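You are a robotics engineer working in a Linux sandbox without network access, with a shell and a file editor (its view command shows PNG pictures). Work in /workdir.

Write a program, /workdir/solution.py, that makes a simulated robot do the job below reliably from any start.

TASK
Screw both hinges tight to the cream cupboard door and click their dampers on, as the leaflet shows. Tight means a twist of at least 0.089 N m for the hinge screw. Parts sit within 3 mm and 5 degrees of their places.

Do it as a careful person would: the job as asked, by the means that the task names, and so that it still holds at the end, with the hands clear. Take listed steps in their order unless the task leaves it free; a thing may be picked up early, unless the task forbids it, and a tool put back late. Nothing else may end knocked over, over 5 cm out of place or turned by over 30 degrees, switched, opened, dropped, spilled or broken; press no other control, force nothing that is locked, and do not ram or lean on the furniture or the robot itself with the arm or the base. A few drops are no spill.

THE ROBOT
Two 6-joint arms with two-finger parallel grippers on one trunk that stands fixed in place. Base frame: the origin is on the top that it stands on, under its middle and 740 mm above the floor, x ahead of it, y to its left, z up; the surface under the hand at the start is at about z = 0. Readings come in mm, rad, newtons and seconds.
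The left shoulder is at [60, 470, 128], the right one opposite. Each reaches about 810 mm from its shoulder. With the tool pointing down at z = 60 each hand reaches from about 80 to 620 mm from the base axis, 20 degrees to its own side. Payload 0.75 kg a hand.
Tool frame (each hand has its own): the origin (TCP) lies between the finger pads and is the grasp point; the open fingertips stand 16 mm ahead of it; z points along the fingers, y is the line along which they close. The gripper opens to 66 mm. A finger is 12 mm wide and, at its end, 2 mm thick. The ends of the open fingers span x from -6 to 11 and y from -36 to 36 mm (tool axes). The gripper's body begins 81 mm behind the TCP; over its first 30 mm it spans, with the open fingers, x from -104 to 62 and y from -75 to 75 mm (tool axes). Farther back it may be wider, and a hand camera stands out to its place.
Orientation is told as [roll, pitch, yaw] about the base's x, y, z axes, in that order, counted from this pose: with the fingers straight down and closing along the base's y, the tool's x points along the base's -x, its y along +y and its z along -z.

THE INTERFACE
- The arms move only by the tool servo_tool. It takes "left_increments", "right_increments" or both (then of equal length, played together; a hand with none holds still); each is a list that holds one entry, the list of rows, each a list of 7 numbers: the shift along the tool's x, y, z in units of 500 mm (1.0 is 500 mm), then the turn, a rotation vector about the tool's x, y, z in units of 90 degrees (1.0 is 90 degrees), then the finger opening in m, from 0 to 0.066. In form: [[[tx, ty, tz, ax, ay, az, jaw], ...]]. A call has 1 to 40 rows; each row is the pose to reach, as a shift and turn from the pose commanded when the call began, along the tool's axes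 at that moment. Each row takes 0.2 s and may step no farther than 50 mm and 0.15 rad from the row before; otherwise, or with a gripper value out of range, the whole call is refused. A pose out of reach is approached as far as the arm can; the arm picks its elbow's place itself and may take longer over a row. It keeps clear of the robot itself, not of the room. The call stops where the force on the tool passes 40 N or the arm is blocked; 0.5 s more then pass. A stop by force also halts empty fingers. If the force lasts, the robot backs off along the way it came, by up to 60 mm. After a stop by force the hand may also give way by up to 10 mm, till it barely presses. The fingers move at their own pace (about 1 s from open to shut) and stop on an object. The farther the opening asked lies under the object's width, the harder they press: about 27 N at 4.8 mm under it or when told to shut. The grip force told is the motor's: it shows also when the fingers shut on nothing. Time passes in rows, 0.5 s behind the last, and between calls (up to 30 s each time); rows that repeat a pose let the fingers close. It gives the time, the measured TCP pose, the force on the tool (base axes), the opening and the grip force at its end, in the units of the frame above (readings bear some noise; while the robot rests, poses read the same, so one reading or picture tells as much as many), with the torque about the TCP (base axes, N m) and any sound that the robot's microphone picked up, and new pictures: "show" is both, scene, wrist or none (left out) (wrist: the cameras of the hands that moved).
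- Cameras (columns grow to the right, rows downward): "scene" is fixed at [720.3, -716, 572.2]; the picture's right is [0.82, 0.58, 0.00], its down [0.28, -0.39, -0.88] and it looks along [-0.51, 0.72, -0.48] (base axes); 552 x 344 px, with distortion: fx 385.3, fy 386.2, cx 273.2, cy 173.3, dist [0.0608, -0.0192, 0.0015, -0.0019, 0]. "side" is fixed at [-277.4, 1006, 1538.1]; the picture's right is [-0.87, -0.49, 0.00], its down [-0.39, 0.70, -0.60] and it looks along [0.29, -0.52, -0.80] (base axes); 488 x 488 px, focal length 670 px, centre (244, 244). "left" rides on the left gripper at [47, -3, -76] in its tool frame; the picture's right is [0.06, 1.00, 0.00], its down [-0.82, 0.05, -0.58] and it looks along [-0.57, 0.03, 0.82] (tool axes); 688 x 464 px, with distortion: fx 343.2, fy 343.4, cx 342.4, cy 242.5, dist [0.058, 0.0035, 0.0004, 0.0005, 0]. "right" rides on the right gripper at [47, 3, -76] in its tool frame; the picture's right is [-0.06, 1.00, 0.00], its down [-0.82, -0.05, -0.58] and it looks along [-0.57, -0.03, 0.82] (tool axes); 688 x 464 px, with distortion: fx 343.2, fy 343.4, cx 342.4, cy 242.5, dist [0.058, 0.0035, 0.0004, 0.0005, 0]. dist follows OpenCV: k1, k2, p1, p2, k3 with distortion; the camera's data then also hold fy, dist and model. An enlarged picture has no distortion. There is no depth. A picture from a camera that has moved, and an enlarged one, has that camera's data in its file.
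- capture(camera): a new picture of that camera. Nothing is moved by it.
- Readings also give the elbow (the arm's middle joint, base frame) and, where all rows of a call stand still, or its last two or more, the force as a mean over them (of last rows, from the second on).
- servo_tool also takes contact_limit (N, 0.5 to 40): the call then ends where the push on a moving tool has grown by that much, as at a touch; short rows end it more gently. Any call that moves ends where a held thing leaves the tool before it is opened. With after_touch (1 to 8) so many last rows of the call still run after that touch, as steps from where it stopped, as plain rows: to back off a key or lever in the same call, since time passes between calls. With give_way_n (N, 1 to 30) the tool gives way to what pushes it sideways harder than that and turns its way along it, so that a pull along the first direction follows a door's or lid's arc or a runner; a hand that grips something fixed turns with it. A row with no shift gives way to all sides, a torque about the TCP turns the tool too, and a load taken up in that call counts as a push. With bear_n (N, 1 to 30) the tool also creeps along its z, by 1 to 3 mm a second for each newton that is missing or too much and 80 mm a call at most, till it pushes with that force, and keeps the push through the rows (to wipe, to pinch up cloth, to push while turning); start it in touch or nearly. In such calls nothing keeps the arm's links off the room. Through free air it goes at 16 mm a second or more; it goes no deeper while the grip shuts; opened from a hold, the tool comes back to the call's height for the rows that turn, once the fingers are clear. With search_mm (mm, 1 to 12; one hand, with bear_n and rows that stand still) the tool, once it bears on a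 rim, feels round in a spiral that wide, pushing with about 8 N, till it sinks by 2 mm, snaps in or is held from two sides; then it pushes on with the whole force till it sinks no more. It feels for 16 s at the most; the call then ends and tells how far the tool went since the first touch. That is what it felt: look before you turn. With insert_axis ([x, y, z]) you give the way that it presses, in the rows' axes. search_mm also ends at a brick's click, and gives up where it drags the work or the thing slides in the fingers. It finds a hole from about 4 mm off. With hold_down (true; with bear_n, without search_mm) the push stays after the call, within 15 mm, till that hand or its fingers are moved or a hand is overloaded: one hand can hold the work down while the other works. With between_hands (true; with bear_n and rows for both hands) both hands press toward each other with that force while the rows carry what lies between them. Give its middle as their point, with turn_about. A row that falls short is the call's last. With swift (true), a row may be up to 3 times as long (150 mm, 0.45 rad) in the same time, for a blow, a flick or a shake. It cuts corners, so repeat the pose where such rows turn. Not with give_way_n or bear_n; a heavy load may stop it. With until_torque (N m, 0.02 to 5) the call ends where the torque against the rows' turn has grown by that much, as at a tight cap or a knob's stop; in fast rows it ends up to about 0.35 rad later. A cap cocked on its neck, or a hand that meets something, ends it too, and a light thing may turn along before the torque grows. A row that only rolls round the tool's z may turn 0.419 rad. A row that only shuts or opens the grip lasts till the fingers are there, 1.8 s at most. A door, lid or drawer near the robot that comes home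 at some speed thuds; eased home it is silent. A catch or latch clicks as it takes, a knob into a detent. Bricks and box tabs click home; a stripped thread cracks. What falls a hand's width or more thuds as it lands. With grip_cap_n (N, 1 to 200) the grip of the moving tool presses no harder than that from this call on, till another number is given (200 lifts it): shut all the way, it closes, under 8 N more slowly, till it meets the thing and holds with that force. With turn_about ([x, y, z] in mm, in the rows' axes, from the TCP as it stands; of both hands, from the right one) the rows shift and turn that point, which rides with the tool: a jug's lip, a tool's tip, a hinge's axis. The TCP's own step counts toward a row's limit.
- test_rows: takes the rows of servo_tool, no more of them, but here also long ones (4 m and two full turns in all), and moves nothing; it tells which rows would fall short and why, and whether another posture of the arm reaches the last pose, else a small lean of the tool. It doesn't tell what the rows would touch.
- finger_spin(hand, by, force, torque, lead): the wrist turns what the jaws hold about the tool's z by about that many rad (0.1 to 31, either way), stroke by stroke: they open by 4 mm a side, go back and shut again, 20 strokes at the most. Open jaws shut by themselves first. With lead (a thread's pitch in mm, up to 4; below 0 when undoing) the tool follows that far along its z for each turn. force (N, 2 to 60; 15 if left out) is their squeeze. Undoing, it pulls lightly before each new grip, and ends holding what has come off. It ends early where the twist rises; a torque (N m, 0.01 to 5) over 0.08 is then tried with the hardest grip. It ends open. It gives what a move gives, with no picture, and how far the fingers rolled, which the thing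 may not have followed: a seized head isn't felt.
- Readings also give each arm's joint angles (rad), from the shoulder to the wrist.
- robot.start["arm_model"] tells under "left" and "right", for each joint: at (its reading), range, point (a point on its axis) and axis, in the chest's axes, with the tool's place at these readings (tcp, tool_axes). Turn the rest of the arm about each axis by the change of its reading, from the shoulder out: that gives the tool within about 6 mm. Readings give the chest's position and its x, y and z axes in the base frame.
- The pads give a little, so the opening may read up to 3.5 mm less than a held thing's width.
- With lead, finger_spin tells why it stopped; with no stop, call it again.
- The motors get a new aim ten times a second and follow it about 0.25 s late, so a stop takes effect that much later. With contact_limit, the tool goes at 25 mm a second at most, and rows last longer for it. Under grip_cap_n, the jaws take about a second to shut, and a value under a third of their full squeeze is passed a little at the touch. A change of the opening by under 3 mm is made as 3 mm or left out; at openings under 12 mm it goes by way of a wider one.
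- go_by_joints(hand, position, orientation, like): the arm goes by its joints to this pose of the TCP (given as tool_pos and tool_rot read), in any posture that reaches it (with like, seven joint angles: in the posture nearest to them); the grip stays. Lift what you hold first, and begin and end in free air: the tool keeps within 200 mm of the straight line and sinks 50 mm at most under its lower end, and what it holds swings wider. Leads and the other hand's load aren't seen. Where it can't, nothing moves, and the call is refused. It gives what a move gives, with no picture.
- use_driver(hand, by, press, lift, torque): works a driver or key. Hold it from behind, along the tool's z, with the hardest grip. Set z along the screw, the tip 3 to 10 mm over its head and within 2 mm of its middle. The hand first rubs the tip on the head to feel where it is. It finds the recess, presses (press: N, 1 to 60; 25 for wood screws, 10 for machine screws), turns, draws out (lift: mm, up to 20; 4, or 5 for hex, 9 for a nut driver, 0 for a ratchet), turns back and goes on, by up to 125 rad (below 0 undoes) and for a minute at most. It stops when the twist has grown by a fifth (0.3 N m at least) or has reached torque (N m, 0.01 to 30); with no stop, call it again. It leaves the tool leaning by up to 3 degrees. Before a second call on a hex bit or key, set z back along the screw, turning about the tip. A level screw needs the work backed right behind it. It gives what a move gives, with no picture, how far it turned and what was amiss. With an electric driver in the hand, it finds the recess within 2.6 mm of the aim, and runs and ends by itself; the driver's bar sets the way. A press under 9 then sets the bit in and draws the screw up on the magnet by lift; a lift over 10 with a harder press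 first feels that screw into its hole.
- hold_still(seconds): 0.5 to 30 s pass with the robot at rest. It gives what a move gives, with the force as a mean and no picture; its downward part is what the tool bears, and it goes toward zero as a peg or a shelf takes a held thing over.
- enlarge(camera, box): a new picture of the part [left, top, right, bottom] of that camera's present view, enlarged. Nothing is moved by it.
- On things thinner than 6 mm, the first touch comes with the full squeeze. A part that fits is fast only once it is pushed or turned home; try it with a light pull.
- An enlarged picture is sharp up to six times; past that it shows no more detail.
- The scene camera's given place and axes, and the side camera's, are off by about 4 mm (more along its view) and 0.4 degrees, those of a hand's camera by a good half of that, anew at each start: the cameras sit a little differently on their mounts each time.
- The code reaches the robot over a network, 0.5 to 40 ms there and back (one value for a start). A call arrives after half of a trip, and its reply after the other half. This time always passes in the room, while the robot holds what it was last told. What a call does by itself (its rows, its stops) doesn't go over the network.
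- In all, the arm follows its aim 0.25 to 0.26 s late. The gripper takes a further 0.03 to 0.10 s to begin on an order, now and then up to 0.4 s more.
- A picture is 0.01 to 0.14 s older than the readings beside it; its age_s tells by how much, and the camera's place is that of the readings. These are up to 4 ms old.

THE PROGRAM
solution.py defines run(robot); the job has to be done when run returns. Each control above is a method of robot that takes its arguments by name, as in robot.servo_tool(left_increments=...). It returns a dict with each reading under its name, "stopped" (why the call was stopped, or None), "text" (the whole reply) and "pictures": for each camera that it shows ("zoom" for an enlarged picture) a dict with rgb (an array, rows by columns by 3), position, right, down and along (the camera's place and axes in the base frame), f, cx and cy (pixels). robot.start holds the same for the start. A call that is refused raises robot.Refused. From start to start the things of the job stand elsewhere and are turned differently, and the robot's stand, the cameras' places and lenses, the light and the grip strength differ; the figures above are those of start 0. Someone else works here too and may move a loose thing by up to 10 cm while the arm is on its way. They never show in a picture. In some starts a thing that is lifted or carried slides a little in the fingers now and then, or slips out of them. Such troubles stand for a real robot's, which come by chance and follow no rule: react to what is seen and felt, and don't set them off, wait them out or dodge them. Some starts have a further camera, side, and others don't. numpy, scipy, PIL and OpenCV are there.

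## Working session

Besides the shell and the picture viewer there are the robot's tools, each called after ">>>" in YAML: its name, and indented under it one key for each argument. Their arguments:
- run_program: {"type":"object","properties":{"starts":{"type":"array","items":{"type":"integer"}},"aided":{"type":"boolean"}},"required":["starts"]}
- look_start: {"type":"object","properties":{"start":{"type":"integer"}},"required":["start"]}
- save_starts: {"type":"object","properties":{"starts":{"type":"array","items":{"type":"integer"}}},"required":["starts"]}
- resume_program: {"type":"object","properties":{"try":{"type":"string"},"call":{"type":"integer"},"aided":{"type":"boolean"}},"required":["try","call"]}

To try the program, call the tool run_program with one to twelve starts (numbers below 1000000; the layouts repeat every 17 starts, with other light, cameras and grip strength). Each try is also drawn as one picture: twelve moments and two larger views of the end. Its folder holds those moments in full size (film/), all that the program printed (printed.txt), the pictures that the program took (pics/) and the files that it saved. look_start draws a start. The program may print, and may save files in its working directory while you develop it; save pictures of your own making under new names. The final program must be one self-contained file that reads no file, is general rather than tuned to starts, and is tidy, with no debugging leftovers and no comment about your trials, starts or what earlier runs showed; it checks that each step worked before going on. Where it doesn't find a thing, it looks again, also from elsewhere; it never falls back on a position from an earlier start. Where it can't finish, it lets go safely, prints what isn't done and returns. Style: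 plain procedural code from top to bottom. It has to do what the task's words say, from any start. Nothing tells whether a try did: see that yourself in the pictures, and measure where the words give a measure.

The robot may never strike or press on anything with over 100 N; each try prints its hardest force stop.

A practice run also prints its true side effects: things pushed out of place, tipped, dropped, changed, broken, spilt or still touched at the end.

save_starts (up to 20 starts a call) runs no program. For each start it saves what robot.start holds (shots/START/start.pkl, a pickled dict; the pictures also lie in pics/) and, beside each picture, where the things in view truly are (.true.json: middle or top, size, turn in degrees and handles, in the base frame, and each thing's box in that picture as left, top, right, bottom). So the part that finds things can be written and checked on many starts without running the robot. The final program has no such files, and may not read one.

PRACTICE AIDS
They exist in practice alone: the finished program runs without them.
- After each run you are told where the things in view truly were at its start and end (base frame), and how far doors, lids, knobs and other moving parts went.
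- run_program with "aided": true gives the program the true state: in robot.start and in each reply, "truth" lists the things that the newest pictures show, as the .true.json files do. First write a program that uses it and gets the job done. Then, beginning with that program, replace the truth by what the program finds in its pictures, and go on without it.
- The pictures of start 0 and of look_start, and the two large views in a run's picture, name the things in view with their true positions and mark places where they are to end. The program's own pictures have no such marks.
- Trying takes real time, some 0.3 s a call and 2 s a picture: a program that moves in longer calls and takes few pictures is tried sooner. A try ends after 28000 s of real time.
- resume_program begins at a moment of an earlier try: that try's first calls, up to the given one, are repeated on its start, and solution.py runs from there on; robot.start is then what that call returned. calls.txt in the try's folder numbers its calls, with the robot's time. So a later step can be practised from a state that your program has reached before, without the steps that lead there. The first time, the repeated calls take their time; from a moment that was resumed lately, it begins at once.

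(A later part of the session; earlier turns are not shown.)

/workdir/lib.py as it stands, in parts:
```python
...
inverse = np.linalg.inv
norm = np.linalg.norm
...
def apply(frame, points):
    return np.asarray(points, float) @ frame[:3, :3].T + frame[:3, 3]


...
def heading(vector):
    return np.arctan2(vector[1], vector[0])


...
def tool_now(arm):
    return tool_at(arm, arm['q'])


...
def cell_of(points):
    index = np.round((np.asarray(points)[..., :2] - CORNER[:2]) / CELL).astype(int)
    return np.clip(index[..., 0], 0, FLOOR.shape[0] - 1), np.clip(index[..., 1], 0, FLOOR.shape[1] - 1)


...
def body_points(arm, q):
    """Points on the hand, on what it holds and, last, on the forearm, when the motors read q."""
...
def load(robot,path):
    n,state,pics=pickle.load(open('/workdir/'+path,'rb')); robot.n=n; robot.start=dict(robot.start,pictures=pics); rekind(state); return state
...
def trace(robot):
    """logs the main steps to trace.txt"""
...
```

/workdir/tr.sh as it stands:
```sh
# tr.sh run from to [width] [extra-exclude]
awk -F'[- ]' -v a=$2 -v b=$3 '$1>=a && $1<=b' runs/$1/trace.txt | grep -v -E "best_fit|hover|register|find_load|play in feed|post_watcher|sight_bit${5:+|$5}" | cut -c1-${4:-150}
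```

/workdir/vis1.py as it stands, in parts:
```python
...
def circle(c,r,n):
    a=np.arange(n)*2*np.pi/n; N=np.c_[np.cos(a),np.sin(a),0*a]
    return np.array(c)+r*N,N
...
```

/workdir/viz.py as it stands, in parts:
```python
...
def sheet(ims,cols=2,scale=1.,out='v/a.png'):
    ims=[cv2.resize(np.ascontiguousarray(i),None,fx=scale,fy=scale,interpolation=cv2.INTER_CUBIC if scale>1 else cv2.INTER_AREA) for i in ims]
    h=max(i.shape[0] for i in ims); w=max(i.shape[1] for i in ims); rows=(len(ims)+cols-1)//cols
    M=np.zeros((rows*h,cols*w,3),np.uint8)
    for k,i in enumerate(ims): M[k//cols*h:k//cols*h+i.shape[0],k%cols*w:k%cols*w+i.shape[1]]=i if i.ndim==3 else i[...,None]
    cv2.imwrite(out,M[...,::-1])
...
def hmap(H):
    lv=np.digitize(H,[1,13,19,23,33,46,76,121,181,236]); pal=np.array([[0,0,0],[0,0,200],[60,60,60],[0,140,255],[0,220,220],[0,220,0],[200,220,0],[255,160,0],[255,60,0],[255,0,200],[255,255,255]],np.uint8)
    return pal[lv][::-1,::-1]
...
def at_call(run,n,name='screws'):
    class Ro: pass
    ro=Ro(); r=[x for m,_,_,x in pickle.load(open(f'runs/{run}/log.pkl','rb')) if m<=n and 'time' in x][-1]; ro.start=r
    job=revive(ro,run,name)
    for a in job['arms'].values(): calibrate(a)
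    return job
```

>>> run_program:
  starts: [221,222,224,225,227,228,229,230,231,234,236,237]
  aided: true

```text
start 221: the program ran to its end; ended at 1741 s after 818 calls; force stops 0; side effects: none; picture: runs/058_start221/film.png
truly, at the start (base frame, mm): cup hinge middle [133.0, 316.0, 11.0], turned -147.0 degrees; cup hinge middle [365.0, 456.0, 11.0], turned 85.0 degrees; hinge damper middle [604.0, 325.0, 9.0], turned 45.0 degrees; hinge damper middle [415.0, 317.0, 9.0], turned 52.0 degrees; hinge screw middle [259.0, 43.0, 3.0], turned 24.0 degrees; electric cross screwdriver middle [390.0, -229.0, 159.0], turned -57.0 degrees; way bar (green end pushed in: it drives in; red: o middle [387.0, -231.0, 108.0], slid to 5.0 (shut -5.0, open 5.0); electric cross screwdriver shaft middle [391.0, -229.0, 55.0], turned to 0.0 degrees (shut 0.0, open 360.0); cupboard door middle [430.0, 80.0, 9.0], turned -90.0 degrees; cross screwdriver middle [437.0, -299.0, 101.0], turned -58.0 degrees; tool block middle [414.0, -264.0, 35.0], turned -58.0 degrees; leaflet middle [687.0, 9.0, 133.0], turned -90.0 degrees
truly, at the end (base frame, mm): cup hinge middle [295.0, 179.0, 22.0], turned -90.0 degrees; cup hinge middle [295.0, -20.0, 22.0], turned -90.0 degrees; hinge damper middle [287.0, -20.0, 40.0], turned -90.0 degrees; hinge screw middle [336.0, -44.0, 14.0], turned 145.0 degrees; hinge damper middle [287.0, 179.0, 40.0], turned -90.0 degrees; hinge screw middle [336.0, 156.0, 14.0], turned 157.0 degrees; hinge screw middle [336.0, 4.0, 14.0], turned 115.0 degrees; cross screwdriver middle [436.0, -299.0, 101.0], turned -57.0 degrees; electric cross screwdriver middle [391.0, -233.0, 159.0], turned -64.0 degrees; way bar (green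 end pushed in: it drives in; red: o middle [387.0, -233.0, 108.0], slid to 5.0 (shut -5.0, open 5.0); cupboard door middle [430.0, 80.0, 9.0], turned -90.0 degrees; electric cross screwdriver shaft middle [391.0, -229.0, 55.0], turned to -9104.2 degrees (shut 0.0, open 360.0); tool block middle [414.0, -264.0, 35.0], turned -57.0 degrees
truly, parts that move: way bar (green end pushed in: it drives in; red: o slides from -5 (shut) to 5 (open) mm: 5 at the start, 5 to 5 on the way, 5 at the end; electric cross screwdriver shaft turns from 0 (shut) to 360 (open) degrees: 0 at the start, -9104.2 to 0 on the way, -9104.2 at the end
cal@117 hinges@163 screws@624 driven@754 dampers@817 Both hinges are screwed tight and both dampers are on.

start 222: the program ran to its end; ended at 1495 s after 673 calls; force stops 0; side effects: none; picture: runs/058_start222/film.png
truly, at the start (base frame, mm): cup hinge middle [264.0, 358.0, 15.0], turned -117.0 degrees; cup hinge middle [152.0, -45.0, 11.0], turned -5.0 degrees; hinge damper middle [560.0, 271.0, 9.0], turned 54.0 degrees; hinge screw middle [192.0, -305.0, 3.0], turned -22.0 degrees; hinge screw middle [318.0, -244.0, 3.0], turned 6.0 degrees; hinge damper middle [388.0, 436.0, 9.0], turned -35.0 degrees; hinge screw middle [207.0, -244.0, 3.0], turned -126.0 degrees; hinge screw middle [137.0, -145.0, 3.0], turned -65.0 degrees; electric cross screwdriver middle [386.0, -332.0, 159.0], turned -96.0 degrees; way bar (green end pushed in: it drives in; red: o middle [382.0, -332.0, 108.0], slid to 5.0 (shut -5.0, open 5.0); cupboard door middle [430.0, -20.0, 9.0], turned -90.0 degrees; electric cross screwdriver shaft middle [387.0, -333.0, 55.0], turned to 0.0 degrees (shut 0.0, open 360.0); cross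 screwdriver middle [379.0, -416.0, 101.0], turned -96.0 degrees; tool block middle [383.0, -375.0, 35.0], turned -96.0 degrees; leaflet middle [701.0, -7.0, 133.0], turned -90.0 degrees
truly, at the end (base frame, mm): cup hinge middle [295.0, -120.0, 22.0], turned -90.0 degrees; cup hinge middle [295.0, 79.0, 22.0], turned -90.0 degrees; hinge damper middle [286.0, 79.0, 40.0], turned -90.0 degrees; hinge screw middle [336.0, 55.0, 14.0], turned -28.0 degrees; hinge damper middle [286.0, -120.0, 40.0], turned -90.0 degrees; cross screwdriver middle [379.0, -416.0, 101.0], turned -96.0 degrees; electric cross screwdriver middle [390.0, -332.0, 159.0], turned -96.0 degrees; way bar (green end pushed in: it drives in; red: o middle [384.0, -332.0, 109.0], slid to 5.0 (shut -5.0, open 5.0); electric cross screwdriver shaft middle [388.0, -333.0, 55.0], turned to -8913.7 degrees (shut 0.0, open 360.0); tool block middle [383.0, -375.0, 35.0], turned -96.0 degrees; cupboard door middle [430.0, -21.0, 9.0], turned -90.0 degrees
truly, parts that move: way bar (green end pushed in: it drives in; red: o slides from -5 (shut) to 5 (open) mm: 5 at the start, 5 to 5 on the way, 5 at the end; electric cross screwdriver shaft turns from 0 (shut) to 360 (open) degrees: 0 at the start, -8913.7 to 0 on the way, -8913.7 at the end
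cal@119 hinges@196 screws@436 driven@575 dampers@672 Both hinges are screwed tight and both dampers are on.

start 224: the program ran to its end; ended at 1692 s after 724 calls; force stops 1, the hardest at 50 N; side effects: none; picture: runs/058_start224/film.png
truly, at the start (base frame, mm): cup hinge middle [607.0, 213.0, 11.0], turned 86.0 degrees; cup hinge middle [279.0, 274.0, 15.0], turned -81.0 degrees; hinge damper middle [164.0, -66.0, 9.0], turned 170.0 degrees; hinge screw middle [394.0, -545.0, 3.0], turned -73.0 degrees; hinge screw middle [307.0, -385.0, 3.0], turned -79.0 degrees; hinge damper middle [423.0, 265.0, 9.0], turned 70.0 degrees; hinge screw middle [246.0, -57.0, 3.0], turned -98.0 degrees; electric cross screwdriver middle [395.0, -353.0, 159.0], turned -70.0 degrees; way bar (green end pushed in: it drives in; red: o middle [391.0, -355.0, 108.0], slid to 5.0 (shut -5.0, open 5.0); cupboard door middle [430.0, -70.0, 9.0], turned -90.0 degrees; electric cross screwdriver shaft middle [396.0, -353.0, 55.0], turned to 0.0 degrees (shut 0.0, open 360.0); cross screwdriver middle [425.0, -432.0, 101.0], turned -70.0 degrees; tool block middle [411.0, -393.0, 35.0], turned -70.0 degrees
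truly, at the end (base frame, mm): cup hinge middle [294.0, 30.0, 22.0], turned -91.0 degrees; cup hinge middle [294.0, -171.0, 22.0], turned -91.0 degrees; hinge damper middle [286.0, -171.0, 40.0], turned -90.0 degrees; hinge screw middle [336.0, 53.0, 14.0], turned -92.0 degrees; hinge damper middle [286.0, 30.0, 40.0], turned -90.0 degrees; electric cross screwdriver middle [398.0, -350.0, 159.0], turned -75.0 degrees; cross screwdriver middle [427.0, -431.0, 101.0], turned -71.0 degrees; way bar (green end pushed in: it drives in; red: o middle [394.0, -352.0, 108.0], slid to 5.0 (shut -5.0, open 5.0); electric cross screwdriver shaft middle [401.0, -351.0, 55.0], turned to -8974.5 degrees (shut 0.0, open 360.0); tool block middle [415.0, -392.0, 35.0], turned -71.0 degrees; cupboard door middle [430.0, -71.0, 9.0], turned -90.0 degrees
truly, parts that move: way bar (green end pushed in: it drives in; red: o slides from -5 (shut) to 5 (open) mm: 5 at the start, 5 to 5 on the way, 5 at the end; electric cross screwdriver shaft turns from 0 (shut) to 360 (open) degrees: 0 at the start, -8974.5 to 0 on the way, -8974.5 at the end
cal@125 hinges@216 screws@523 driven@671 dampers@723 Both hinges are screwed tight and both dampers are on.

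start 225: the program ran to its end; ended at 1713 s after 778 calls; force stops 0; side effects: none; picture: runs/058_start225/film.png
truly, at the start (base frame, mm): cup hinge middle [333.0, 342.0, 11.0], turned 69.0 degrees; cup hinge middle [261.0, 223.0, 15.0], turned 72.0 degrees; hinge damper middle [503.0, 262.0, 9.0], turned -50.0 degrees; hinge screw middle [201.0, -426.0, 3.0], turned -8.0 degrees; hinge damper middle [393.0, 233.0, 9.0], turned -41.0 degrees; electric cross screwdriver middle [390.0, -324.0, 159.0], turned -54.0 degrees; way bar (green end pushed in: it drives in; red: o middle [386.0, -327.0, 108.0], slid to 5.0 (shut -5.0, open 5.0); electric cross screwdriver shaft middle [390.0, -324.0, 55.0], turned to 0.0 degrees (shut 0.0, open 360.0); cupboard door middle [430.0, -20.0, 9.0], turned -90.0 degrees; cross screwdriver middle [440.0, -392.0, 101.0], turned -54.0 degrees; tool block middle [416.0, -359.0, 35.0], turned -54.0 degrees; leaflet middle [692.0, -52.0, 133.0], turned -90.0 degrees
truly, at the end (base frame, mm): cup hinge middle [294.0, 80.0, 22.0], turned -91.0 degrees; cup hinge middle [294.0, -120.0, 22.0], turned -90.0 degrees; hinge damper middle [286.0, 80.0, 40.0], turned -90.0 degrees; hinge screw middle [335.0, 55.0, 14.0], turned 134.0 degrees; hinge screw middle [335.0, -145.0, 14.0], turned 28.0 degrees; hinge damper middle [286.0, -120.0, 40.0], turned -90.0 degrees; hinge screw middle [335.0, 103.0, 14.0], turned -123.0 degrees; electric cross screwdriver middle [387.0, -323.0, 159.0], turned -56.0 degrees; cross screwdriver middle [440.0, -392.0, 101.0], turned -54.0 degrees; way bar (green end pushed in: it drives in; red: o middle [384.0, -327.0, 108.0], slid to 5.0 (shut -5.0, open 5.0); electric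 cross screwdriver shaft middle [389.0, -325.0, 55.0], turned to -8936.1 degrees (shut 0.0, open 360.0); tool block middle [415.0, -359.0, 35.0], turned -54.0 degrees; cupboard door middle [430.0, -21.0, 9.0], turned -90.0 degrees
truly, parts that move: way bar (green end pushed in: it drives in; red: o slides from -5 (shut) to 5 (open) mm: 5 at the start, 5 to 5 on the way, 5 at the end; electric cross screwdriver shaft turns from 0 (shut) to 360 (open) degrees: 0 at the start, -8936.1 to 0 on the way, -8936.1 at the end
cal@116 hinges@220 screws@552 driven@697 dampers@777 Both hinges are screwed tight and both dampers are on.

start 227: the program ran to its end; ended at 1304 s after 569 calls; force stops 0; side effects: none; picture: runs/058_start227/film.png
truly, at the start (base frame, mm): cup hinge middle [524.0, 346.0, 11.0], turned -81.0 degrees; cup hinge middle [234.0, 77.0, 11.0], turned 119.0 degrees; hinge damper middle [221.0, 215.0, 9.0], turned 54.0 degrees; hinge screw middle [215.0, -134.0, 3.0], turned -92.0 degrees; hinge screw middle [284.0, -38.0, 4.0], turned -102.0 degrees; hinge damper middle [490.0, 447.0, 9.0], turned 102.0 degrees; hinge screw middle [177.0, -38.0, 4.0], turned -159.0 degrees; cupboard door middle [430.0, 30.0, 9.0], turned -90.0 degrees; electric cross screwdriver middle [466.0, -263.0, 159.0], turned -100.0 degrees; way bar (green end pushed in: it drives in; red: o middle [462.0, -262.0, 108.0], slid to 5.0 (shut -5.0, open 5.0); cross screwdriver middle [452.0, -346.0, 101.0], turned -100.0 degrees; tool block middle [460.0, -306.0, 35.0], turned -100.0 degrees; leaflet middle [707.0, 92.0, 133.0], turned -90.0 degrees
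truly, at the end (base frame, mm): cup hinge middle [295.0, 129.0, 22.0], turned -90.0 degrees; cup hinge middle [295.0, -71.0, 22.0], turned -90.0 degrees; hinge damper middle [286.0, 129.0, 40.0], turned -90.0 degrees; hinge screw middle [336.0, 153.0, 14.0], turned -42.0 degrees; hinge screw middle [336.0, 105.0, 14.0], turned -50.0 degrees; hinge damper middle [286.0, -71.0, 40.0], turned -90.0 degrees; hinge screw middle [336.0, -95.0, 14.0], turned -11.0 degrees; cross screwdriver middle [452.0, -346.0, 101.0], turned -100.0 degrees; electric cross screwdriver middle [465.0, -263.0, 159.0], turned -110.0 degrees; way bar (green end pushed in: it drives in; red: o middle [461.0, -261.0, 108.0], slid to 5.0 (shut -5.0, open 5.0); cupboard door middle [431.0, 29.0, 9.0], turned -90.0 degrees; tool block middle [460.0, -306.0, 35.0], turned -100.0 degrees; electric cross screwdriver shaft middle [467.0, -263.0, 55.0], turned to -9244.8 degrees (shut 0.0, open 360.0)
truly, parts that move: way bar (green end pushed in: it drives in; red: o slides from -5 (shut) to 5 (open) mm: 5 at the start, 5 to 5 on the way, 5 at the end; electric cross screwdriver shaft turns from 0 (shut) to 360 (open) degrees: 0 at the start, -9244.8 to 0 on the way, -9244.8 at the end
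cal@118 hinges@181 screws@361 driven@515 dampers@568 Both hinges are screwed tight and both dampers are on.

start 228: the program ran to its end; ended at 1353 s after 622 calls; force stops 0; side effects: none; picture: runs/058_start228/film.png
truly, at the start (base frame, mm): cup hinge middle [402.0, 313.0, 11.0], turned 87.0 degrees; cup hinge middle [231.0, 185.0, 11.0], turned 29.0 degrees; hinge damper middle [620.0, 364.0, 9.0], turned 138.0 degrees; hinge screw middle [415.0, -276.0, 3.0], turned -28.0 degrees; hinge damper middle [551.0, 219.0, 9.0], turned -26.0 degrees; cupboard door middle [430.0, -20.0, 9.0], turned -90.0 degrees; electric cross screwdriver middle [504.0, -284.0, 159.0], turned -91.0 degrees; electric cross screwdriver shaft middle [505.0, -285.0, 55.0], turned to 0.0 degrees (shut 0.0, open 360.0); cross screwdriver middle [504.0, -369.0, 101.0], turned -91.0 degrees; tool block middle [504.0, -327.0, 35.0], turned -91.0 degrees; leaflet middle [696.0, -16.0, 133.0], turned -89.0 degrees
truly, at the end (base frame, mm): cup hinge middle [294.0, 79.0, 22.0], turned -90.0 degrees; cup hinge middle [294.0, -120.0, 22.0], turned -90.0 degrees; hinge damper middle [285.0, -120.0, 40.0], turned -90.0 degrees; hinge screw middle [335.0, -96.0, 14.0], turned 26.0 degrees; hinge screw middle [335.0, 56.0, 14.0], turned -90.0 degrees; hinge damper middle [286.0, 80.0, 40.0], turned -90.0 degrees; hinge screw middle [335.0, 104.0, 14.0], turned 153.0 degrees; hinge screw middle [335.0, -144.0, 14.0], turned -78.0 degrees; cross screwdriver middle [504.0, -369.0, 101.0], turned -91.0 degrees; electric cross screwdriver middle [502.0, -284.0, 159.0], turned -93.0 degrees; way bar (green end pushed in: it drives in; red: o middle [498.0, -284.0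, 108.0], slid to 5.0 (shut -5.0, open 5.0); cupboard door middle [430.0, -20.0, 9.0], turned -90.0 degrees; tool block middle [504.0, -327.0, 35.0], turned -91.0 degrees; electric cross screwdriver shaft middle [504.0, -284.0, 55.0], turned to -8980.0 degrees (shut 0.0, open 360.0)
truly, parts that move: electric cross screwdriver shaft turns from 0 (shut) to 360 (open) degrees: 0 at the start, -8980 to 0 on the way, -8980 at the end; way bar (green end pushed in: it drives in; red: o slides from -5 (shut) to 5 (open) mm: 5 at the start, 5 to 5 on the way, 5 at the end
cal@118 hinges@221 screws@395 driven@536 dampers@620 Both hinges are screwed tight and both dampers are on.

start 229: the program ran to its end; ended at 1569 s after 692 calls; force stops 0; side effects: none; picture: runs/058_start229/film.png
truly, at the start (base frame, mm): cup hinge middle [270.0, 455.0, 11.0], turned -154.0 degrees; cup hinge middle [183.0, 222.0, 11.0], turned -106.0 degrees; hinge damper middle [410.0, 414.0, 9.0], turned 142.0 degrees; hinge screw middle [209.0, -178.0, 3.0], turned -36.0 degrees; hinge damper middle [200.0, 60.0, 9.0], turned -13.0 degrees; hinge screw middle [219.0, -427.0, 3.0], turned -120.0 degrees; cupboard door middle [430.0, -20.0, 9.0], turned -90.0 degrees; electric cross screwdriver middle [470.0, -308.0, 159.0], turned -125.0 degrees; way bar (green end pushed in: it drives in; red: o middle [466.0, -306.0, 108.0], slid to 5.0 (shut -5.0, open 5.0); cross screwdriver middle [423.0, -378.0, 101.0], turned -125.0 degrees; tool block middle [446.0, -344.0, 35.0], turned -125.0 degrees; leaflet middle [694.0, -41.0, 133.0], turned -90.0 degrees
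truly, at the end (base frame, mm): cup hinge middle [294.0, 79.0, 22.0], turned -91.0 degrees; cup hinge middle [295.0, -121.0, 22.0], turned -90.0 degrees; hinge damper middle [286.0, 80.0, 40.0], turned -90.0 degrees; hinge screw middle [336.0, -145.0, 14.0], turned -4.0 degrees; hinge damper middle [286.0, -121.0, 40.0], turned -90.0 degrees; hinge screw middle [336.0, 103.0, 14.0], turned 0.0 degrees; hinge screw middle [336.0, 55.0, 14.0], turned 11.0 degrees; cross screwdriver middle [423.0, -378.0, 101.0], turned -125.0 degrees; electric cross screwdriver middle [470.0, -306.0, 159.0], turned -116.0 degrees; way bar (green end pushed in: it drives in; red: o middle [466.0, -305.0, 108.0], slid to 5.0 (shut -5.0, open 5.0); tool block middle [446.0, -344.0, 35.0], turned -125.0 degrees; electric cross screwdriver shaft middle [470.0, -309.0, 55.0], turned to -9054.7 degrees (shut 0.0, open 360.0); cupboard door middle [430.0, -21.0, 9.0], turned -90.0 degrees
truly, parts that move: way bar (green end pushed in: it drives in; red: o slides from -5 (shut) to 5 (open) mm: 5 at the start, 5 to 5 on the way, 5 at the end; electric cross screwdriver shaft turns from 0 (shut) to 360 (open) degrees: 0 at the start, -9054.7 to 0 on the way, -9054.7 at the end
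cal@120 hinges@201 screws@500 driven@635 dampers@691 Both hinges are screwed tight and both dampers are on.

start 230: the program ran to its end; ended at 1682 s after 792 calls; force stops 0; side effects: none; picture: runs/058_start230/film.png
truly, at the start (base frame, mm): cup hinge middle [269.0, 404.0, 11.0], turned 38.0 degrees; cup hinge middle [288.0, 233.0, 15.0], turned -73.0 degrees; hinge damper middle [504.0, 347.0, 9.0], turned 18.0 degrees; hinge damper middle [412.0, 225.0, 9.0], turned 0.0 degrees; cupboard door middle [430.0, -20.0, 9.0], turned -90.0 degrees; electric cross screwdriver middle [412.0, -288.0, 159.0], turned -62.0 degrees; way bar (green end pushed in: it drives in; red: o middle [408.0, -290.0, 108.0], slid to 5.0 (shut -5.0, open 5.0); electric cross screwdriver shaft middle [413.0, -288.0, 55.0], turned to 0.0 degrees (shut 0.0, open 360.0); tool block middle [433.0, -325.0, 35.0], turned -62.0 degrees; cross screwdriver middle [453.0, -361.0, 101.0], turned -62.0 degrees; leaflet middle [692.0, -6.0, 133.0], turned -90.0 degrees
truly, at the end (base frame, mm): cup hinge middle [295.0, -120.0, 22.0], turned -90.0 degrees; cup hinge middle [294.0, 79.0, 22.0], turned -90.0 degrees; hinge damper middle [286.0, 79.0, 40.0], turned -90.0 degrees; hinge screw middle [335.0, 103.0, 14.0], turned -148.0 degrees; hinge damper middle [287.0, -120.0, 40.0], turned -90.0 degrees; electric cross screwdriver middle [416.0, -289.0, 159.0], turned -65.0 degrees; cross screwdriver middle [453.0, -362.0, 101.0], turned -62.0 degrees; way bar (green end pushed in: it drives in; red: o middle [410.0, -291.0, 109.0], slid to 5.0 (shut -5.0, open 5.0); electric cross screwdriver shaft middle [413.0, -288.0, 55.0], turned to -9073.7 degrees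 (shut 0.0, open 360.0); tool block middle [433.0, -326.0, 35.0], turned -62.0 degrees; cupboard door middle [430.0, -20.0, 9.0], turned -90.0 degrees
truly, parts that move: way bar (green end pushed in: it drives in; red: o slides from -5 (shut) to 5 (open) mm: 5 at the start, 5 to 5 on the way, 5 at the end; electric cross screwdriver shaft turns from 0 (shut) to 360 (open) degrees: 0 at the start, -9073.7 to 0 on the way, -9073.7 at the end
cal@119 hinges@180 screws@584 driven@723 dampers@791 Both hinges are screwed tight and both dampers are on.

start 231: the program ran to its end; ended at 1442 s after 637 calls; force stops 0; side effects: none; picture: runs/058_start231/film.png
truly, at the start (base frame, mm): cup hinge middle [611.0, 331.0, 11.0], turned -79.0 degrees; cup hinge middle [182.0, 23.0, 11.0], turned -176.0 degrees; hinge damper middle [323.0, 263.0, 9.0], turned 161.0 degrees; hinge screw middle [315.0, -264.0, 3.0], turned 164.0 degrees; hinge damper middle [420.0, 224.0, 9.0], turned -57.0 degrees; electric cross screwdriver middle [461.0, -321.0, 159.0], turned -124.0 degrees; cupboard door middle [430.0, -20.0, 9.0], turned -90.0 degrees; cross screwdriver middle [414.0, -391.0, 101.0], turned -125.0 degrees; tool block middle [438.0, -357.0, 35.0], turned -125.0 degrees; leaflet middle [707.0, -17.0, 133.0], turned -90.0 degrees
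truly, at the end (base frame, mm): cup hinge middle [295.0, 79.0, 22.0], turned -91.0 degrees; cup hinge middle [295.0, -120.0, 22.0], turned -90.0 degrees; hinge damper middle [286.0, -120.0, 40.0], turned -90.0 degrees; hinge damper middle [286.0, 79.0, 40.0], turned -90.0 degrees; cross screwdriver middle [414.0, -391.0, 101.0], turned -124.0 degrees; electric cross screwdriver middle [460.0, -319.0, 159.0], turned -123.0 degrees; way bar (green end pushed in: it drives in; red: o middle [457.0, -318.0, 108.0], slid to 5.0 (shut -5.0, open 5.0); tool block middle [438.0, -358.0, 35.0], turned -124.0 degrees; electric cross screwdriver shaft middle [461.0, -322.0, 55.0], turned to -8979.0 degrees (shut 0.0, open 360.0); cupboard door middle [430.0, -21.0, 9.0], turned -90.0 degrees
truly, parts that move: way bar (green end pushed in: it drives in; red: o slides from -5 (shut) to 5 (open) mm: 5 at the start, 5 to 5 on the way, 5 at the end; electric cross screwdriver shaft turns from 0 (shut) to 360 (open) degrees: 0 at the start, -8979 to 0 on the way, -8979 at the end
cal@120 hinges@177 screws@412 driven@548 dampers@636 Both hinges are screwed tight and both dampers are on.

start 234: the program ran to its end; ended at 1681 s after 744 calls; force stops 0; side effects: none; picture: runs/058_start234/film.png
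truly, at the start (base frame, mm): cup hinge middle [171.0, 238.0, 11.0], turned -168.0 degrees; cup hinge middle [468.0, 199.0, 11.0], turned 90.0 degrees; hinge damper middle [522.0, 326.0, 9.0], turned 60.0 degrees; hinge damper middle [473.0, 453.0, 9.0], turned -80.0 degrees; hinge screw middle [374.0, -273.0, 3.0], turned -126.0 degrees; hinge screw middle [315.0, -367.0, 3.0], turned -73.0 degrees; electric cross screwdriver middle [501.0, -276.0, 159.0], turned -112.0 degrees; way bar (green end pushed in: it drives in; red: o middle [497.0, -275.0, 108.0], slid to 5.0 (shut -5.0, open 5.0); cross screwdriver middle [471.0, -355.0, 101.0], turned -112.0 degrees; electric cross screwdriver shaft middle [502.0, -277.0, 55.0], turned to 0.0 degrees (shut 0.0, open 360.0); tool block middle [486.0, -316.0, 35.0], turned -112.0 degrees; cupboard door middle [430.0, -20.0, 9.0], turned -90.0 degrees; leaflet middle [691.0, 108.0, 133.0], turned -87.0 degrees
truly, at the end (base frame, mm): cup hinge middle [294.0, -121.0, 22.0], turned -90.0 degrees; cup hinge middle [295.0, 80.0, 22.0], turned -90.0 degrees; hinge damper middle [286.0, 80.0, 40.0], turned -90.0 degrees; hinge screw middle [336.0, 55.0, 14.0], turned -179.0 degrees; hinge screw middle [336.0, -97.0, 14.0], turned -31.0 degrees; hinge damper middle [286.0, -121.0, 40.0], turned -90.0 degrees; hinge screw middle [335.0, 103.0, 14.0], turned -116.0 degrees; cross screwdriver middle [471.0, -355.0, 101.0], turned -111.0 degrees; electric cross screwdriver middle [500.0, -275.0, 159.0], turned -108.0 degrees; way bar (green end pushed in: it drives in; red: o middle [496.0, -274.0, 108.0], slid to 5.0 (shut -5.0, open 5.0); cupboard door middle [430.0, -21.0, 9.0], turned -90.0 degrees; tool block middle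 [486.0, -317.0, 35.0], turned -111.0 degrees; electric cross screwdriver shaft middle [501.0, -277.0, 55.0], turned to -8974.8 degrees (shut 0.0, open 360.0)
truly, parts that move: way bar (green end pushed in: it drives in; red: o slides from -5 (shut) to 5 (open) mm: 5 at the start, 5 to 5 on the way, 5 at the end; electric cross screwdriver shaft turns from 0 (shut) to 360 (open) degrees: 0 at the start, -8974.8 to 0 on the way, -8974.8 at the end
cal@119 hinges@205 screws@464 driven@639 dampers@743 Both hinges are screwed tight and both dampers are on.

start 236: the program ran to its end; ended at 1211 s after 574 calls; force stops 0; side effects: none; picture: runs/058_start236/film.png
truly, at the start (base frame, mm): cup hinge middle [407.0, 282.0, 11.0], turned -87.0 degrees; cup hinge middle [283.0, 406.0, 15.0], turned -41.0 degrees; hinge damper middle [534.0, 288.0, 9.0], turned -148.0 degrees; hinge screw middle [319.0, -503.0, 3.0], turned -95.0 degrees; hinge screw middle [220.0, -352.0, 3.0], turned -105.0 degrees; hinge damper middle [98.0, 88.0, 9.0], turned 158.0 degrees; hinge screw middle [198.0, -255.0, 3.0], turned -162.0 degrees; hinge screw middle [283.0, -136.0, 3.0], turned -112.0 degrees; electric cross screwdriver middle [490.0, -330.0, 159.0], turned -120.0 degrees; way bar (green end pushed in: it drives in; red: o middle [486.0, -327.0, 108.0], slid to 5.0 (shut -5.0, open 5.0); cupboard door middle [430.0, -20.0, 9.0], turned -90.0 degrees; cross screwdriver middle [449.0, -403.0, 101.0], turned -120.0 degrees; electric cross screwdriver shaft middle [491.0, -330.0, 55.0], turned to 0.0 degrees (shut 0.0, open 360.0); tool block middle [470.0, -367.0, 35.0], turned -120.0 degrees; leaflet middle [701.0, 6.0, 133.0], turned -91.0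 degrees
truly, at the end (base frame, mm): cup hinge middle [295.0, -120.0, 22.0], turned -90.0 degrees; cup hinge middle [295.0, 80.0, 22.0], turned -91.0 degrees; hinge damper middle [286.0, 80.0, 40.0], turned -90.0 degrees; hinge damper middle [286.0, -120.0, 40.0], turned -90.0 degrees; hinge screw middle [336.0, -96.0, 14.0], turned -60.0 degrees; hinge screw middle [336.0, 56.0, 14.0], turned 127.0 degrees; cross screwdriver middle [449.0, -403.0, 101.0], turned -120.0 degrees; electric cross screwdriver middle [490.0, -327.0, 159.0], turned -119.0 degrees; way bar (green end pushed in: it drives in; red: o middle [486.0, -326.0, 108.0], slid to 5.0 (shut -5.0, open 5.0); tool block middle [470.0, -367.0, 35.0], turned -120.0 degrees; electric cross screwdriver shaft middle [491.0, -330.0, 55.0], turned to -8943.5 degrees (shut 0.0, open 360.0); cupboard door middle [430.0, -20.0, 9.0], turned -90.0 degrees
truly, parts that move: way bar (green end pushed in: it drives in; red: o slides from -5 (shut) to 5 (open) mm: 5 at the start, 5 to 5 on the way, 5 at the end; electric cross screwdriver shaft turns from 0 (shut) to 360 (open) degrees: 0 at the start, -8943.5 to 0 on the way, -8943.5 at the end
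cal@112 hinges@206 screws@383 driven@518 dampers@573 Both hinges are screwed tight and both dampers are on.

start 237: the program ran to its end; ended at 1556 s after 691 calls; force stops 0; side effects: none; picture: runs/058_start237/film.png
truly, at the start (base frame, mm): cup hinge middle [238.0, 321.0, 15.0], turned 79.0 degrees; cup hinge middle [419.0, 385.0, 11.0], turned -116.0 degrees; hinge damper middle [505.0, 218.0, 9.0], turned 7.0 degrees; hinge screw middle [166.0, -133.0, 3.0], turned -178.0 degrees; hinge screw middle [145.0, -90.0, 3.0], turned -113.0 degrees; hinge damper middle [127.0, 76.0, 9.0], turned 87.0 degrees; hinge screw middle [227.0, -191.0, 3.0], turned 43.0 degrees; cupboard door middle [430.0, -20.0, 9.0], turned -90.0 degrees; electric cross screwdriver middle [380.0, -317.0, 159.0], turned -115.0 degrees; way bar (green end pushed in: it drives in; red: o middle [377.0, -316.0, 108.0], slid to 5.0 (shut -5.0, open 5.0); electric cross screwdriver shaft middle [383.0, -319.0, 55.0], turned to 0.0 degrees (shut 0.0, open 360.0); tool block middle [389.0, -362.0, 35.0], turned -81.0 degrees; cross screwdriver middle [396.0, -402.0, 101.0], turned -81.0 degrees; leaflet middle [696.0, -27.0, 133.0], turned -90.0 degrees
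truly, at the end (base frame, mm): cup hinge middle [295.0, 80.0, 22.0], turned -90.0 degrees; cup hinge middle [294.0, -120.0, 22.0], turned -90.0 degrees; hinge damper middle [286.0, 80.0, 40.0], turned -90.0 degrees; hinge screw middle [336.0, -96.0, 14.0], turned 148.0 degrees; hinge screw middle [336.0, -144.0, 14.0], turned 75.0 degrees; hinge damper middle [286.0, -120.0, 40.0], turned -90.0 degrees; hinge screw middle [336.0, 56.0, 14.0], turned 174.0 degrees; cross screwdriver middle [396.0, -402.0, 101.0], turned -81.0 degrees; electric cross screwdriver middle [379.0, -317.0, 159.0], turned -119.0 degrees; way bar (green end pushed in: it drives in; red: o middle [376.0, -316.0, 108.0], slid to 5.0 (shut -5.0, open 5.0); electric cross screwdriver shaft middle [382.0, -319.0, 55.0], turned to -8896.6 degrees (shut 0.0, open 360.0); tool block middle [389.0, -362.0, 35.0], turned -81.0 degrees; cupboard door middle [430.0, -20.0, 9.0], turned -90.0 degrees
truly, parts that move: way bar (green end pushed in: it drives in; red: o slides from -5 (shut) to 5 (open) mm: 5 at the start, 5 to 5 on the way, 5 at the end; electric cross screwdriver shaft turns from 0 (shut) to 360 (open) degrees: 0 at the start, -8896.6 to 0 on the way, -8896.6 at the end
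cal@120 hinges@189 screws@486 driven@633 dampers@690 Both hinges are screwed tight and both dampers are on.
```

```bash
cd /workdir && cp -r src src_058 && cat > t6.py <<'E'
import pickle,sys,re,glob,numpy as np
for run in sorted(glob.glob('runs/%s_*'%sys.argv[1])):
    L=pickle.load(open(run+'/log.pkl','rb')); T=open(run+'/trace.txt').read()
    last={}
    for n,nm,k,r in L:
        for t in r.get('truth') or []:
            if t['name']=='hinge screw' and t['centre'][2]<16 and abs(t['centre'][0]-336)<4 and t['centre'][2]>12: last[round(t['centre'][1]/8)]=t['centre']
    heard=[str(r['heard']) for n,nm,k,r in L if r.get('heard')]
    ys=sorted(c[1] for c in last.values()); ys=[y for i,y in enumerate(ys) if i==0 or y-ys[i-1]>10]
    c=lambda p:len(re.findall(p,T))
    print(run[5:],'seated',len(ys),'click',sum('click' in h for h in heard),'snap',sum('snap' in h for h in heard),'thud',sum('thud' in h for h in heard),
      '| pickF',c(r'pick \w \w+ False'),'startF',c(r'start_screw \w False'),'hingeF',c(r'fit_hinge \w False'),'dampF',c(r'click_damper_on \w False'),'driveF',c('drive_screw False'),'bitF',c('locate_bit False'),'travF',c('FAILED'),'STOP',c('STOP'),'lay',c('lay_down'),'layNone',c('lay_down None'),'surv',c('survey_again')-1)
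E
python3 t6.py 058; grep -n STOP runs/058_*/trace.txt | cut -c1-260
```

```text
058_start221 seated 4 click 4 snap 2 thud 0 | pickF 0 startF 1 hingeF 0 dampF 0 driveF 0 bitF 0 travF 0 STOP 0 lay 6 layNone 0 surv 1
058_start222 seated 4 click 4 snap 2 thud 0 | pickF 0 startF 0 hingeF 0 dampF 0 driveF 0 bitF 0 travF 0 STOP 0 lay 5 layNone 0 surv 1
058_start224 seated 4 click 4 snap 2 thud 0 | pickF 0 startF 0 hingeF 0 dampF 0 driveF 0 bitF 0 travF 2 STOP 1 lay 4 layNone 0 surv 2
058_start225 seated 4 click 4 snap 2 thud 0 | pickF 0 startF 0 hingeF 0 dampF 0 driveF 0 bitF 0 travF 0 STOP 0 lay 6 layNone 0 surv 1
058_start227 seated 4 click 4 snap 2 thud 0 | pickF 0 startF 0 hingeF 0 dampF 0 driveF 0 bitF 0 travF 0 STOP 0 lay 2 layNone 0 surv 0
058_start228 seated 4 click 4 snap 2 thud 0 | pickF 0 startF 0 hingeF 0 dampF 0 driveF 0 bitF 0 travF 0 STOP 0 lay 4 layNone 0 surv 0
058_start229 seated 4 click 4 snap 2 thud 0 | pickF 2 startF 0 hingeF 0 dampF 0 driveF 0 bitF 0 travF 0 STOP 1 lay 4 layNone 0 surv 0
058_start230 seated 4 click 4 snap 2 thud 0 | pickF 1 startF 2 hingeF 0 dampF 0 driveF 0 bitF 0 travF 0 STOP 0 lay 7 layNone 0 surv 1
058_start231 seated 4 click 4 snap 2 thud 0 | pickF 1 startF 0 hingeF 0 dampF 0 driveF 0 bitF 0 travF 0 STOP 0 lay 6 layNone 0 surv 1
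058_start234 seated 4 click 4 snap 2 thud 0 | pickF 0 startF 1 hingeF 0 dampF 0 driveF 0 bitF 0 travF 1 STOP 0 lay 5 layNone 0 surv 0
058_start236 seated 4 click 5 snap 2 thud 0 | pickF 0 startF 0 hingeF 0 dampF 0 driveF 0 bitF 0 travF 0 STOP 0 lay 4 layNone 0 surv 0
058_start237 seated 4 click 4 snap 2 thud 0 | pickF 0 startF 1 hingeF 0 dampF 0 driveF 0 bitF 0 travF 0 STOP 0 lay 3 layNone 0 surv 0
runs/058_start224/trace.txt:282:403-404 play STOP r stopped in row 36 (right hand): the force on the tool passed its limit at 50 N (the readings are from after the stop); the commanded pose is now the measured one () [ -89.66 -241.07   65.58] 65.70
runs/058_start229/trace.txt:204:352-353 play STOP r None (right hand out of reach, approached as far as the arm can) [-204.84 -399.99   23.96] 20.00
```

View /workdir/runs/058_start224/film.png

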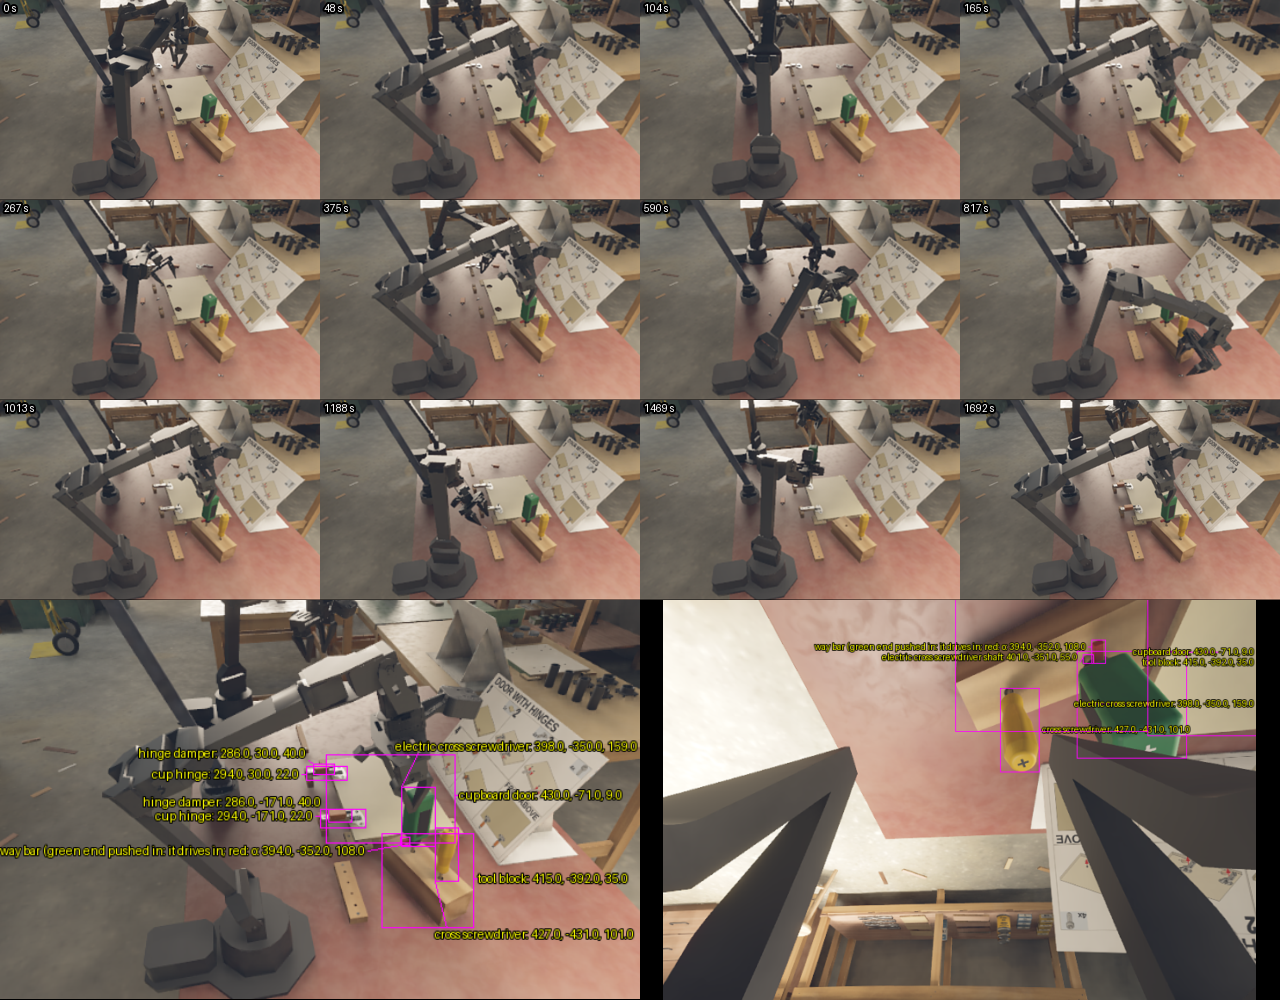

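```bash
cd /workdir && sh tr.sh 058_start224 385 430 220; cat > t7.py <<'E'
from viz import *
job=at_call('058_start224',403,'hinges'); A=job['arms']['right']; print(A['q'],tool_now(A)[:3,3],tool_now(A)[:3,2],'driver',job['driver'][:3,3],np.degrees(heading(job['driver'][:3,0])))
L=pickle.load(open('runs/058_start224/log.pkl','rb'))
for n,nm,k,r in L:
    if 402<=n<=405: print(n,nm,len(list(k.values())[0][0]) if nm=='servo_tool' else '',r.get('right_ft_force'),r.get('right_moment'),r.get('right_joint angles'))
j2=at_call('058_start224',404,'hinges'); B_=j2['arms']['right']; P=body_points(B_,B_['q']); print(tool_now(B_)[:3,3],tool_now(B_)[:3,2],tool_now(B_)[:3,1])
d=P[:,2]-j2['tall'][cell_of(P)]; i=d.argsort()[:3]; print(P[i],d[i])
for nm,c in (('drv',[-35,-283]),('hand drv',[-5,-362])):
    r=norm(P[:,:2]-c,axis=1); i=r.argsort()[:3]; print(nm,r[i],P[i],apply(inverse(tool_now(B_)),P[i]))
im=np.ascontiguousarray(hmap(j2['tall'])[::-1,::-1])
for p in P: cv2.circle(im,tuple(int(v) for v in cell_of(p)[::-1]),0,(255,255,255),1)
sheet([im[60:220,60:260][::-1,::-1]],1,4)
E
python3 t7.py
```

```text
386-388 sight_screw r blind None held [ 2.65  0.01 14.66] p50 skew8 w 7.90 tip [-0.1   0.3   4.16] axis [0. 0. 1.]
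389   play in push_screw_in nose [-94.83 124.27  16.66] tips [-96.08 126.65  32.82] F (-0.50 -0.70 6.00) 
391   play in push_screw_in nose [-94.75 124.29  16.4 ] tips [-96.12 126.69  32.75] F (-0.20 -2.60 7.20) 
396-396 hint screw [-171.  231.    0.]
400-400 hint screw [-111. -261.    0.]
403-403 relay_way 13.03 r <[-237.  -165.     4.4] z[0.46 0.87 0.16]>
403-403 choose_way r None
403-404 play STOP r stopped in row 36 (right hand): the force on the tool passed its limit at 50 N (the readings are from after the stop); the commanded pose is now the measured one () [ -89.66 -241.07   65.58] 65.70
403-404 travel FAILED r [ 0.58 -0.17  2.4  -0.12  0.61 -2.88] stopped in row 36 (right hand): the force on the tool passed its limit at 50 N (the readings are from after the stop); the commanded pose is now the measured 
407-407 relay_way inf None None
407-407 choose_way None None
407-407 hint screw [  3. 291.   0.]
411-411 hint screw [-174.  303.    0.]
413-413 hint screw [60. 42.  0.]
416-416 hint screw [-12. 297.   0.]
419-419 hint screw [-171.  246.    0.]
421-421 hint screw [-138. -144.    0.]
424-424 hint screw [-144. -189.    0.]
426-426 hint screw [-180.   24.    0.]
428-449 survey_again 
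[ 0.88  0.17  1.94 -0.42  1.56 -0.4 ] [-121.88 -244.59  108.86] [ 0.05 -0.67 -0.74] driver [ -34.83 -283.48  149.53] 15.716466868008375
402 servo_tool 24 [1.2, -0.4, 3.4] [-0.13, 0.05, 0.08] [0.878, 0.171, 0.0, 1.939, -0.424, 1.56, -0.4]
403 enlarge  None None None
404 servo_tool 36 [-1.6, -0.1, 0.6] [-0.18, -0.17, -0.1] [0.593, -0.211, 0.0, 2.361, -0.152, 0.639, -2.861]
405 go_by_joints  [-0.6, -1.1, 0.2] [0.01, 0.08, 0.02] [0.597, -0.211, 0.0, 2.361, -0.155, 0.644, -2.861]
[ -94.85 -242.23   80.67] [ 0.32  0.07 -0.94] [ 0.4  -0.91  0.07]
[[ -78.53 -272.21   67.02]
 [ -77.8  -273.85   67.14]
 [ -70.41 -268.37   70.1 ]] [-4.98 -4.86 -1.9 ]
drv [34.8  34.87 34.92] [[ -69.59 -286.79  126.22]
 [ -69.28 -289.38  133.55]
 [ -69.9  -284.19  118.89]] [[ 18.4  54.  -38. ]
 [ 20.   57.  -45. ]
 [ 16.8  51.  -31. ]]
hand drv [83.34 85.79 88.37] [[ -66.48 -305.73  161.89]
 [ -70.54 -306.64  173.68]
 [ -74.59 -307.54  185.47]] [[ 25.   75.  -72. ]
 [ 25.   75.  -84.5]
 [ 25.   75.  -97. ]]
```

View /workdir/v/a.png

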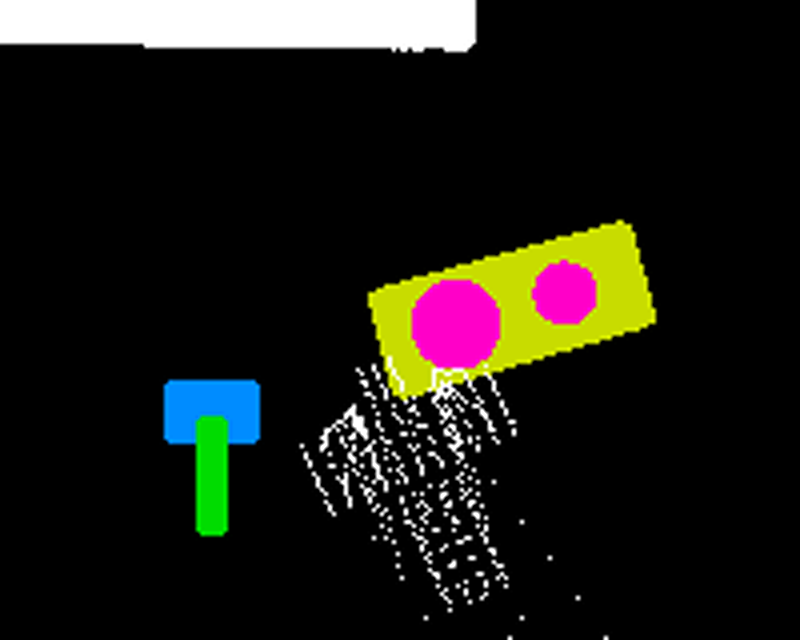

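```bash
cd /workdir && X="play in|sight_screw|relay_way"; sh tr.sh 058_start224 449 480 130 "$X"; echo; sh tr.sh 058_start221 163 624 110 "$X|push_screw_in r True|push_screw_in l True"
```

```text
449-449 hint screw [-105. -252.    0.]
452-452 choose_way None None
452-452 hint screw [-171.  228.    0.]
455-455 hint screw [ -3. 294.   0.]
457-457 hint screw [-186.   78.    0.]
459-459 hint screw [-192.  -78.    0.]
463-463 hint screw [-138. -144.    0.]
465-465 hint screw [-171.  243.    0.]
468-468 hint screw [-189.   60.    0.]
471-471 hint screw [-114. -264.    0.]
474-474 choose_way r None
476-476 choose_way r None
478-484 pick r screw True [-102.11 -250.84    6.07] w 7.90

163-163 hint screw [-171.  -42.    0.]
165-165 choose_way r 0
171-175 survey_again 
175-175 hint screw [-306. -201.    0.]
178-178 choose_way r 0
180-189 pick r screw True [-299.22 -203.37    3.53] w 7.80
191-192 push_screw_in r False [-94.5 -76.   30.6] 
194-226 push_screw_in r False [-94.5 -76.   30.6] 
229-262 push_screw_in r False [-94.5 -76.   30.6] 
189-262 start_screw r False [-94.5 -76.   30.6] 
262-270 lay_down <[-234.  -111.     4.4] z[-0.46  0.87  0.16]>
270-270 choose_way r 0
273-281 pick r screw True [-235.34 -109.9     5.39] w 7.80
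281-326 start_screw r True [-94.5 -76.   30.6] 
326-326 hint screw [-300. -318.    0.]
329-329 choose_way r None
331-338 pick r screw True [-303.21 -317.08    4.27] w 7.90
338-345 lay_down <[-258.  -330.     4.4] z[ 0.83 -0.53  0.16]>
345-345 choose_way r 0
348-355 pick r screw True [-259.2  -328.18    5.1 ] w 7.90
357-367 push_screw_in r False [ -94.5 -124.    30.6] 
355-409 start_screw r True [ -94.5 -124.    30.6] 
409-409 hint screw [-258. -432.    0.]
412-412 choose_way r None
415-422 pick r screw True [-257.01 -430.06    4.27] w 8.20
422-429 lay_down <[-366.  -381.     4.4] z[-0.86  0.48  0.16]>
429-429 choose_way r None
432-439 pick r screw True [-368.63 -380.04    5.97] w 7.90
439-446 lay_down <[-336.  -258.     4.4] z[0.05 0.99 0.16]>
446-446 choose_way l 0
449-449 choose_way r None
452-460 pick r screw True [-335.74 -258.2     4.82] w 7.80
460-467 lay_down <[-264.  -198.     4.4] z[-0.33  0.93  0.16]>
467-467 choose_way l 0
471-479 pick l screw True [-265.27 -199.88    5.62] w 7.80
479-523 start_screw l True [-94.5 124.   30.6] 
523-523 hint screw [-198.   24.    0.]
526-526 choose_way l None
528-535 pick l screw True [-196.48   19.16    4.15] w 7.80
535-542 lay_down <[-222.    -6.     4.4] z[-0.9   0.41  0.16]>
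542-542 choose_way l 0
544-553 pick l screw True [-221.88   -7.85    5.2 ] w 7.80
555-604 push_screw_in l False [-94.5  76.   30.6] 
553-624 start_screw l True [-94.5  76.   30.6] 
163-624 install screw left 0 t 1304.80
624-639 take_driver True
```

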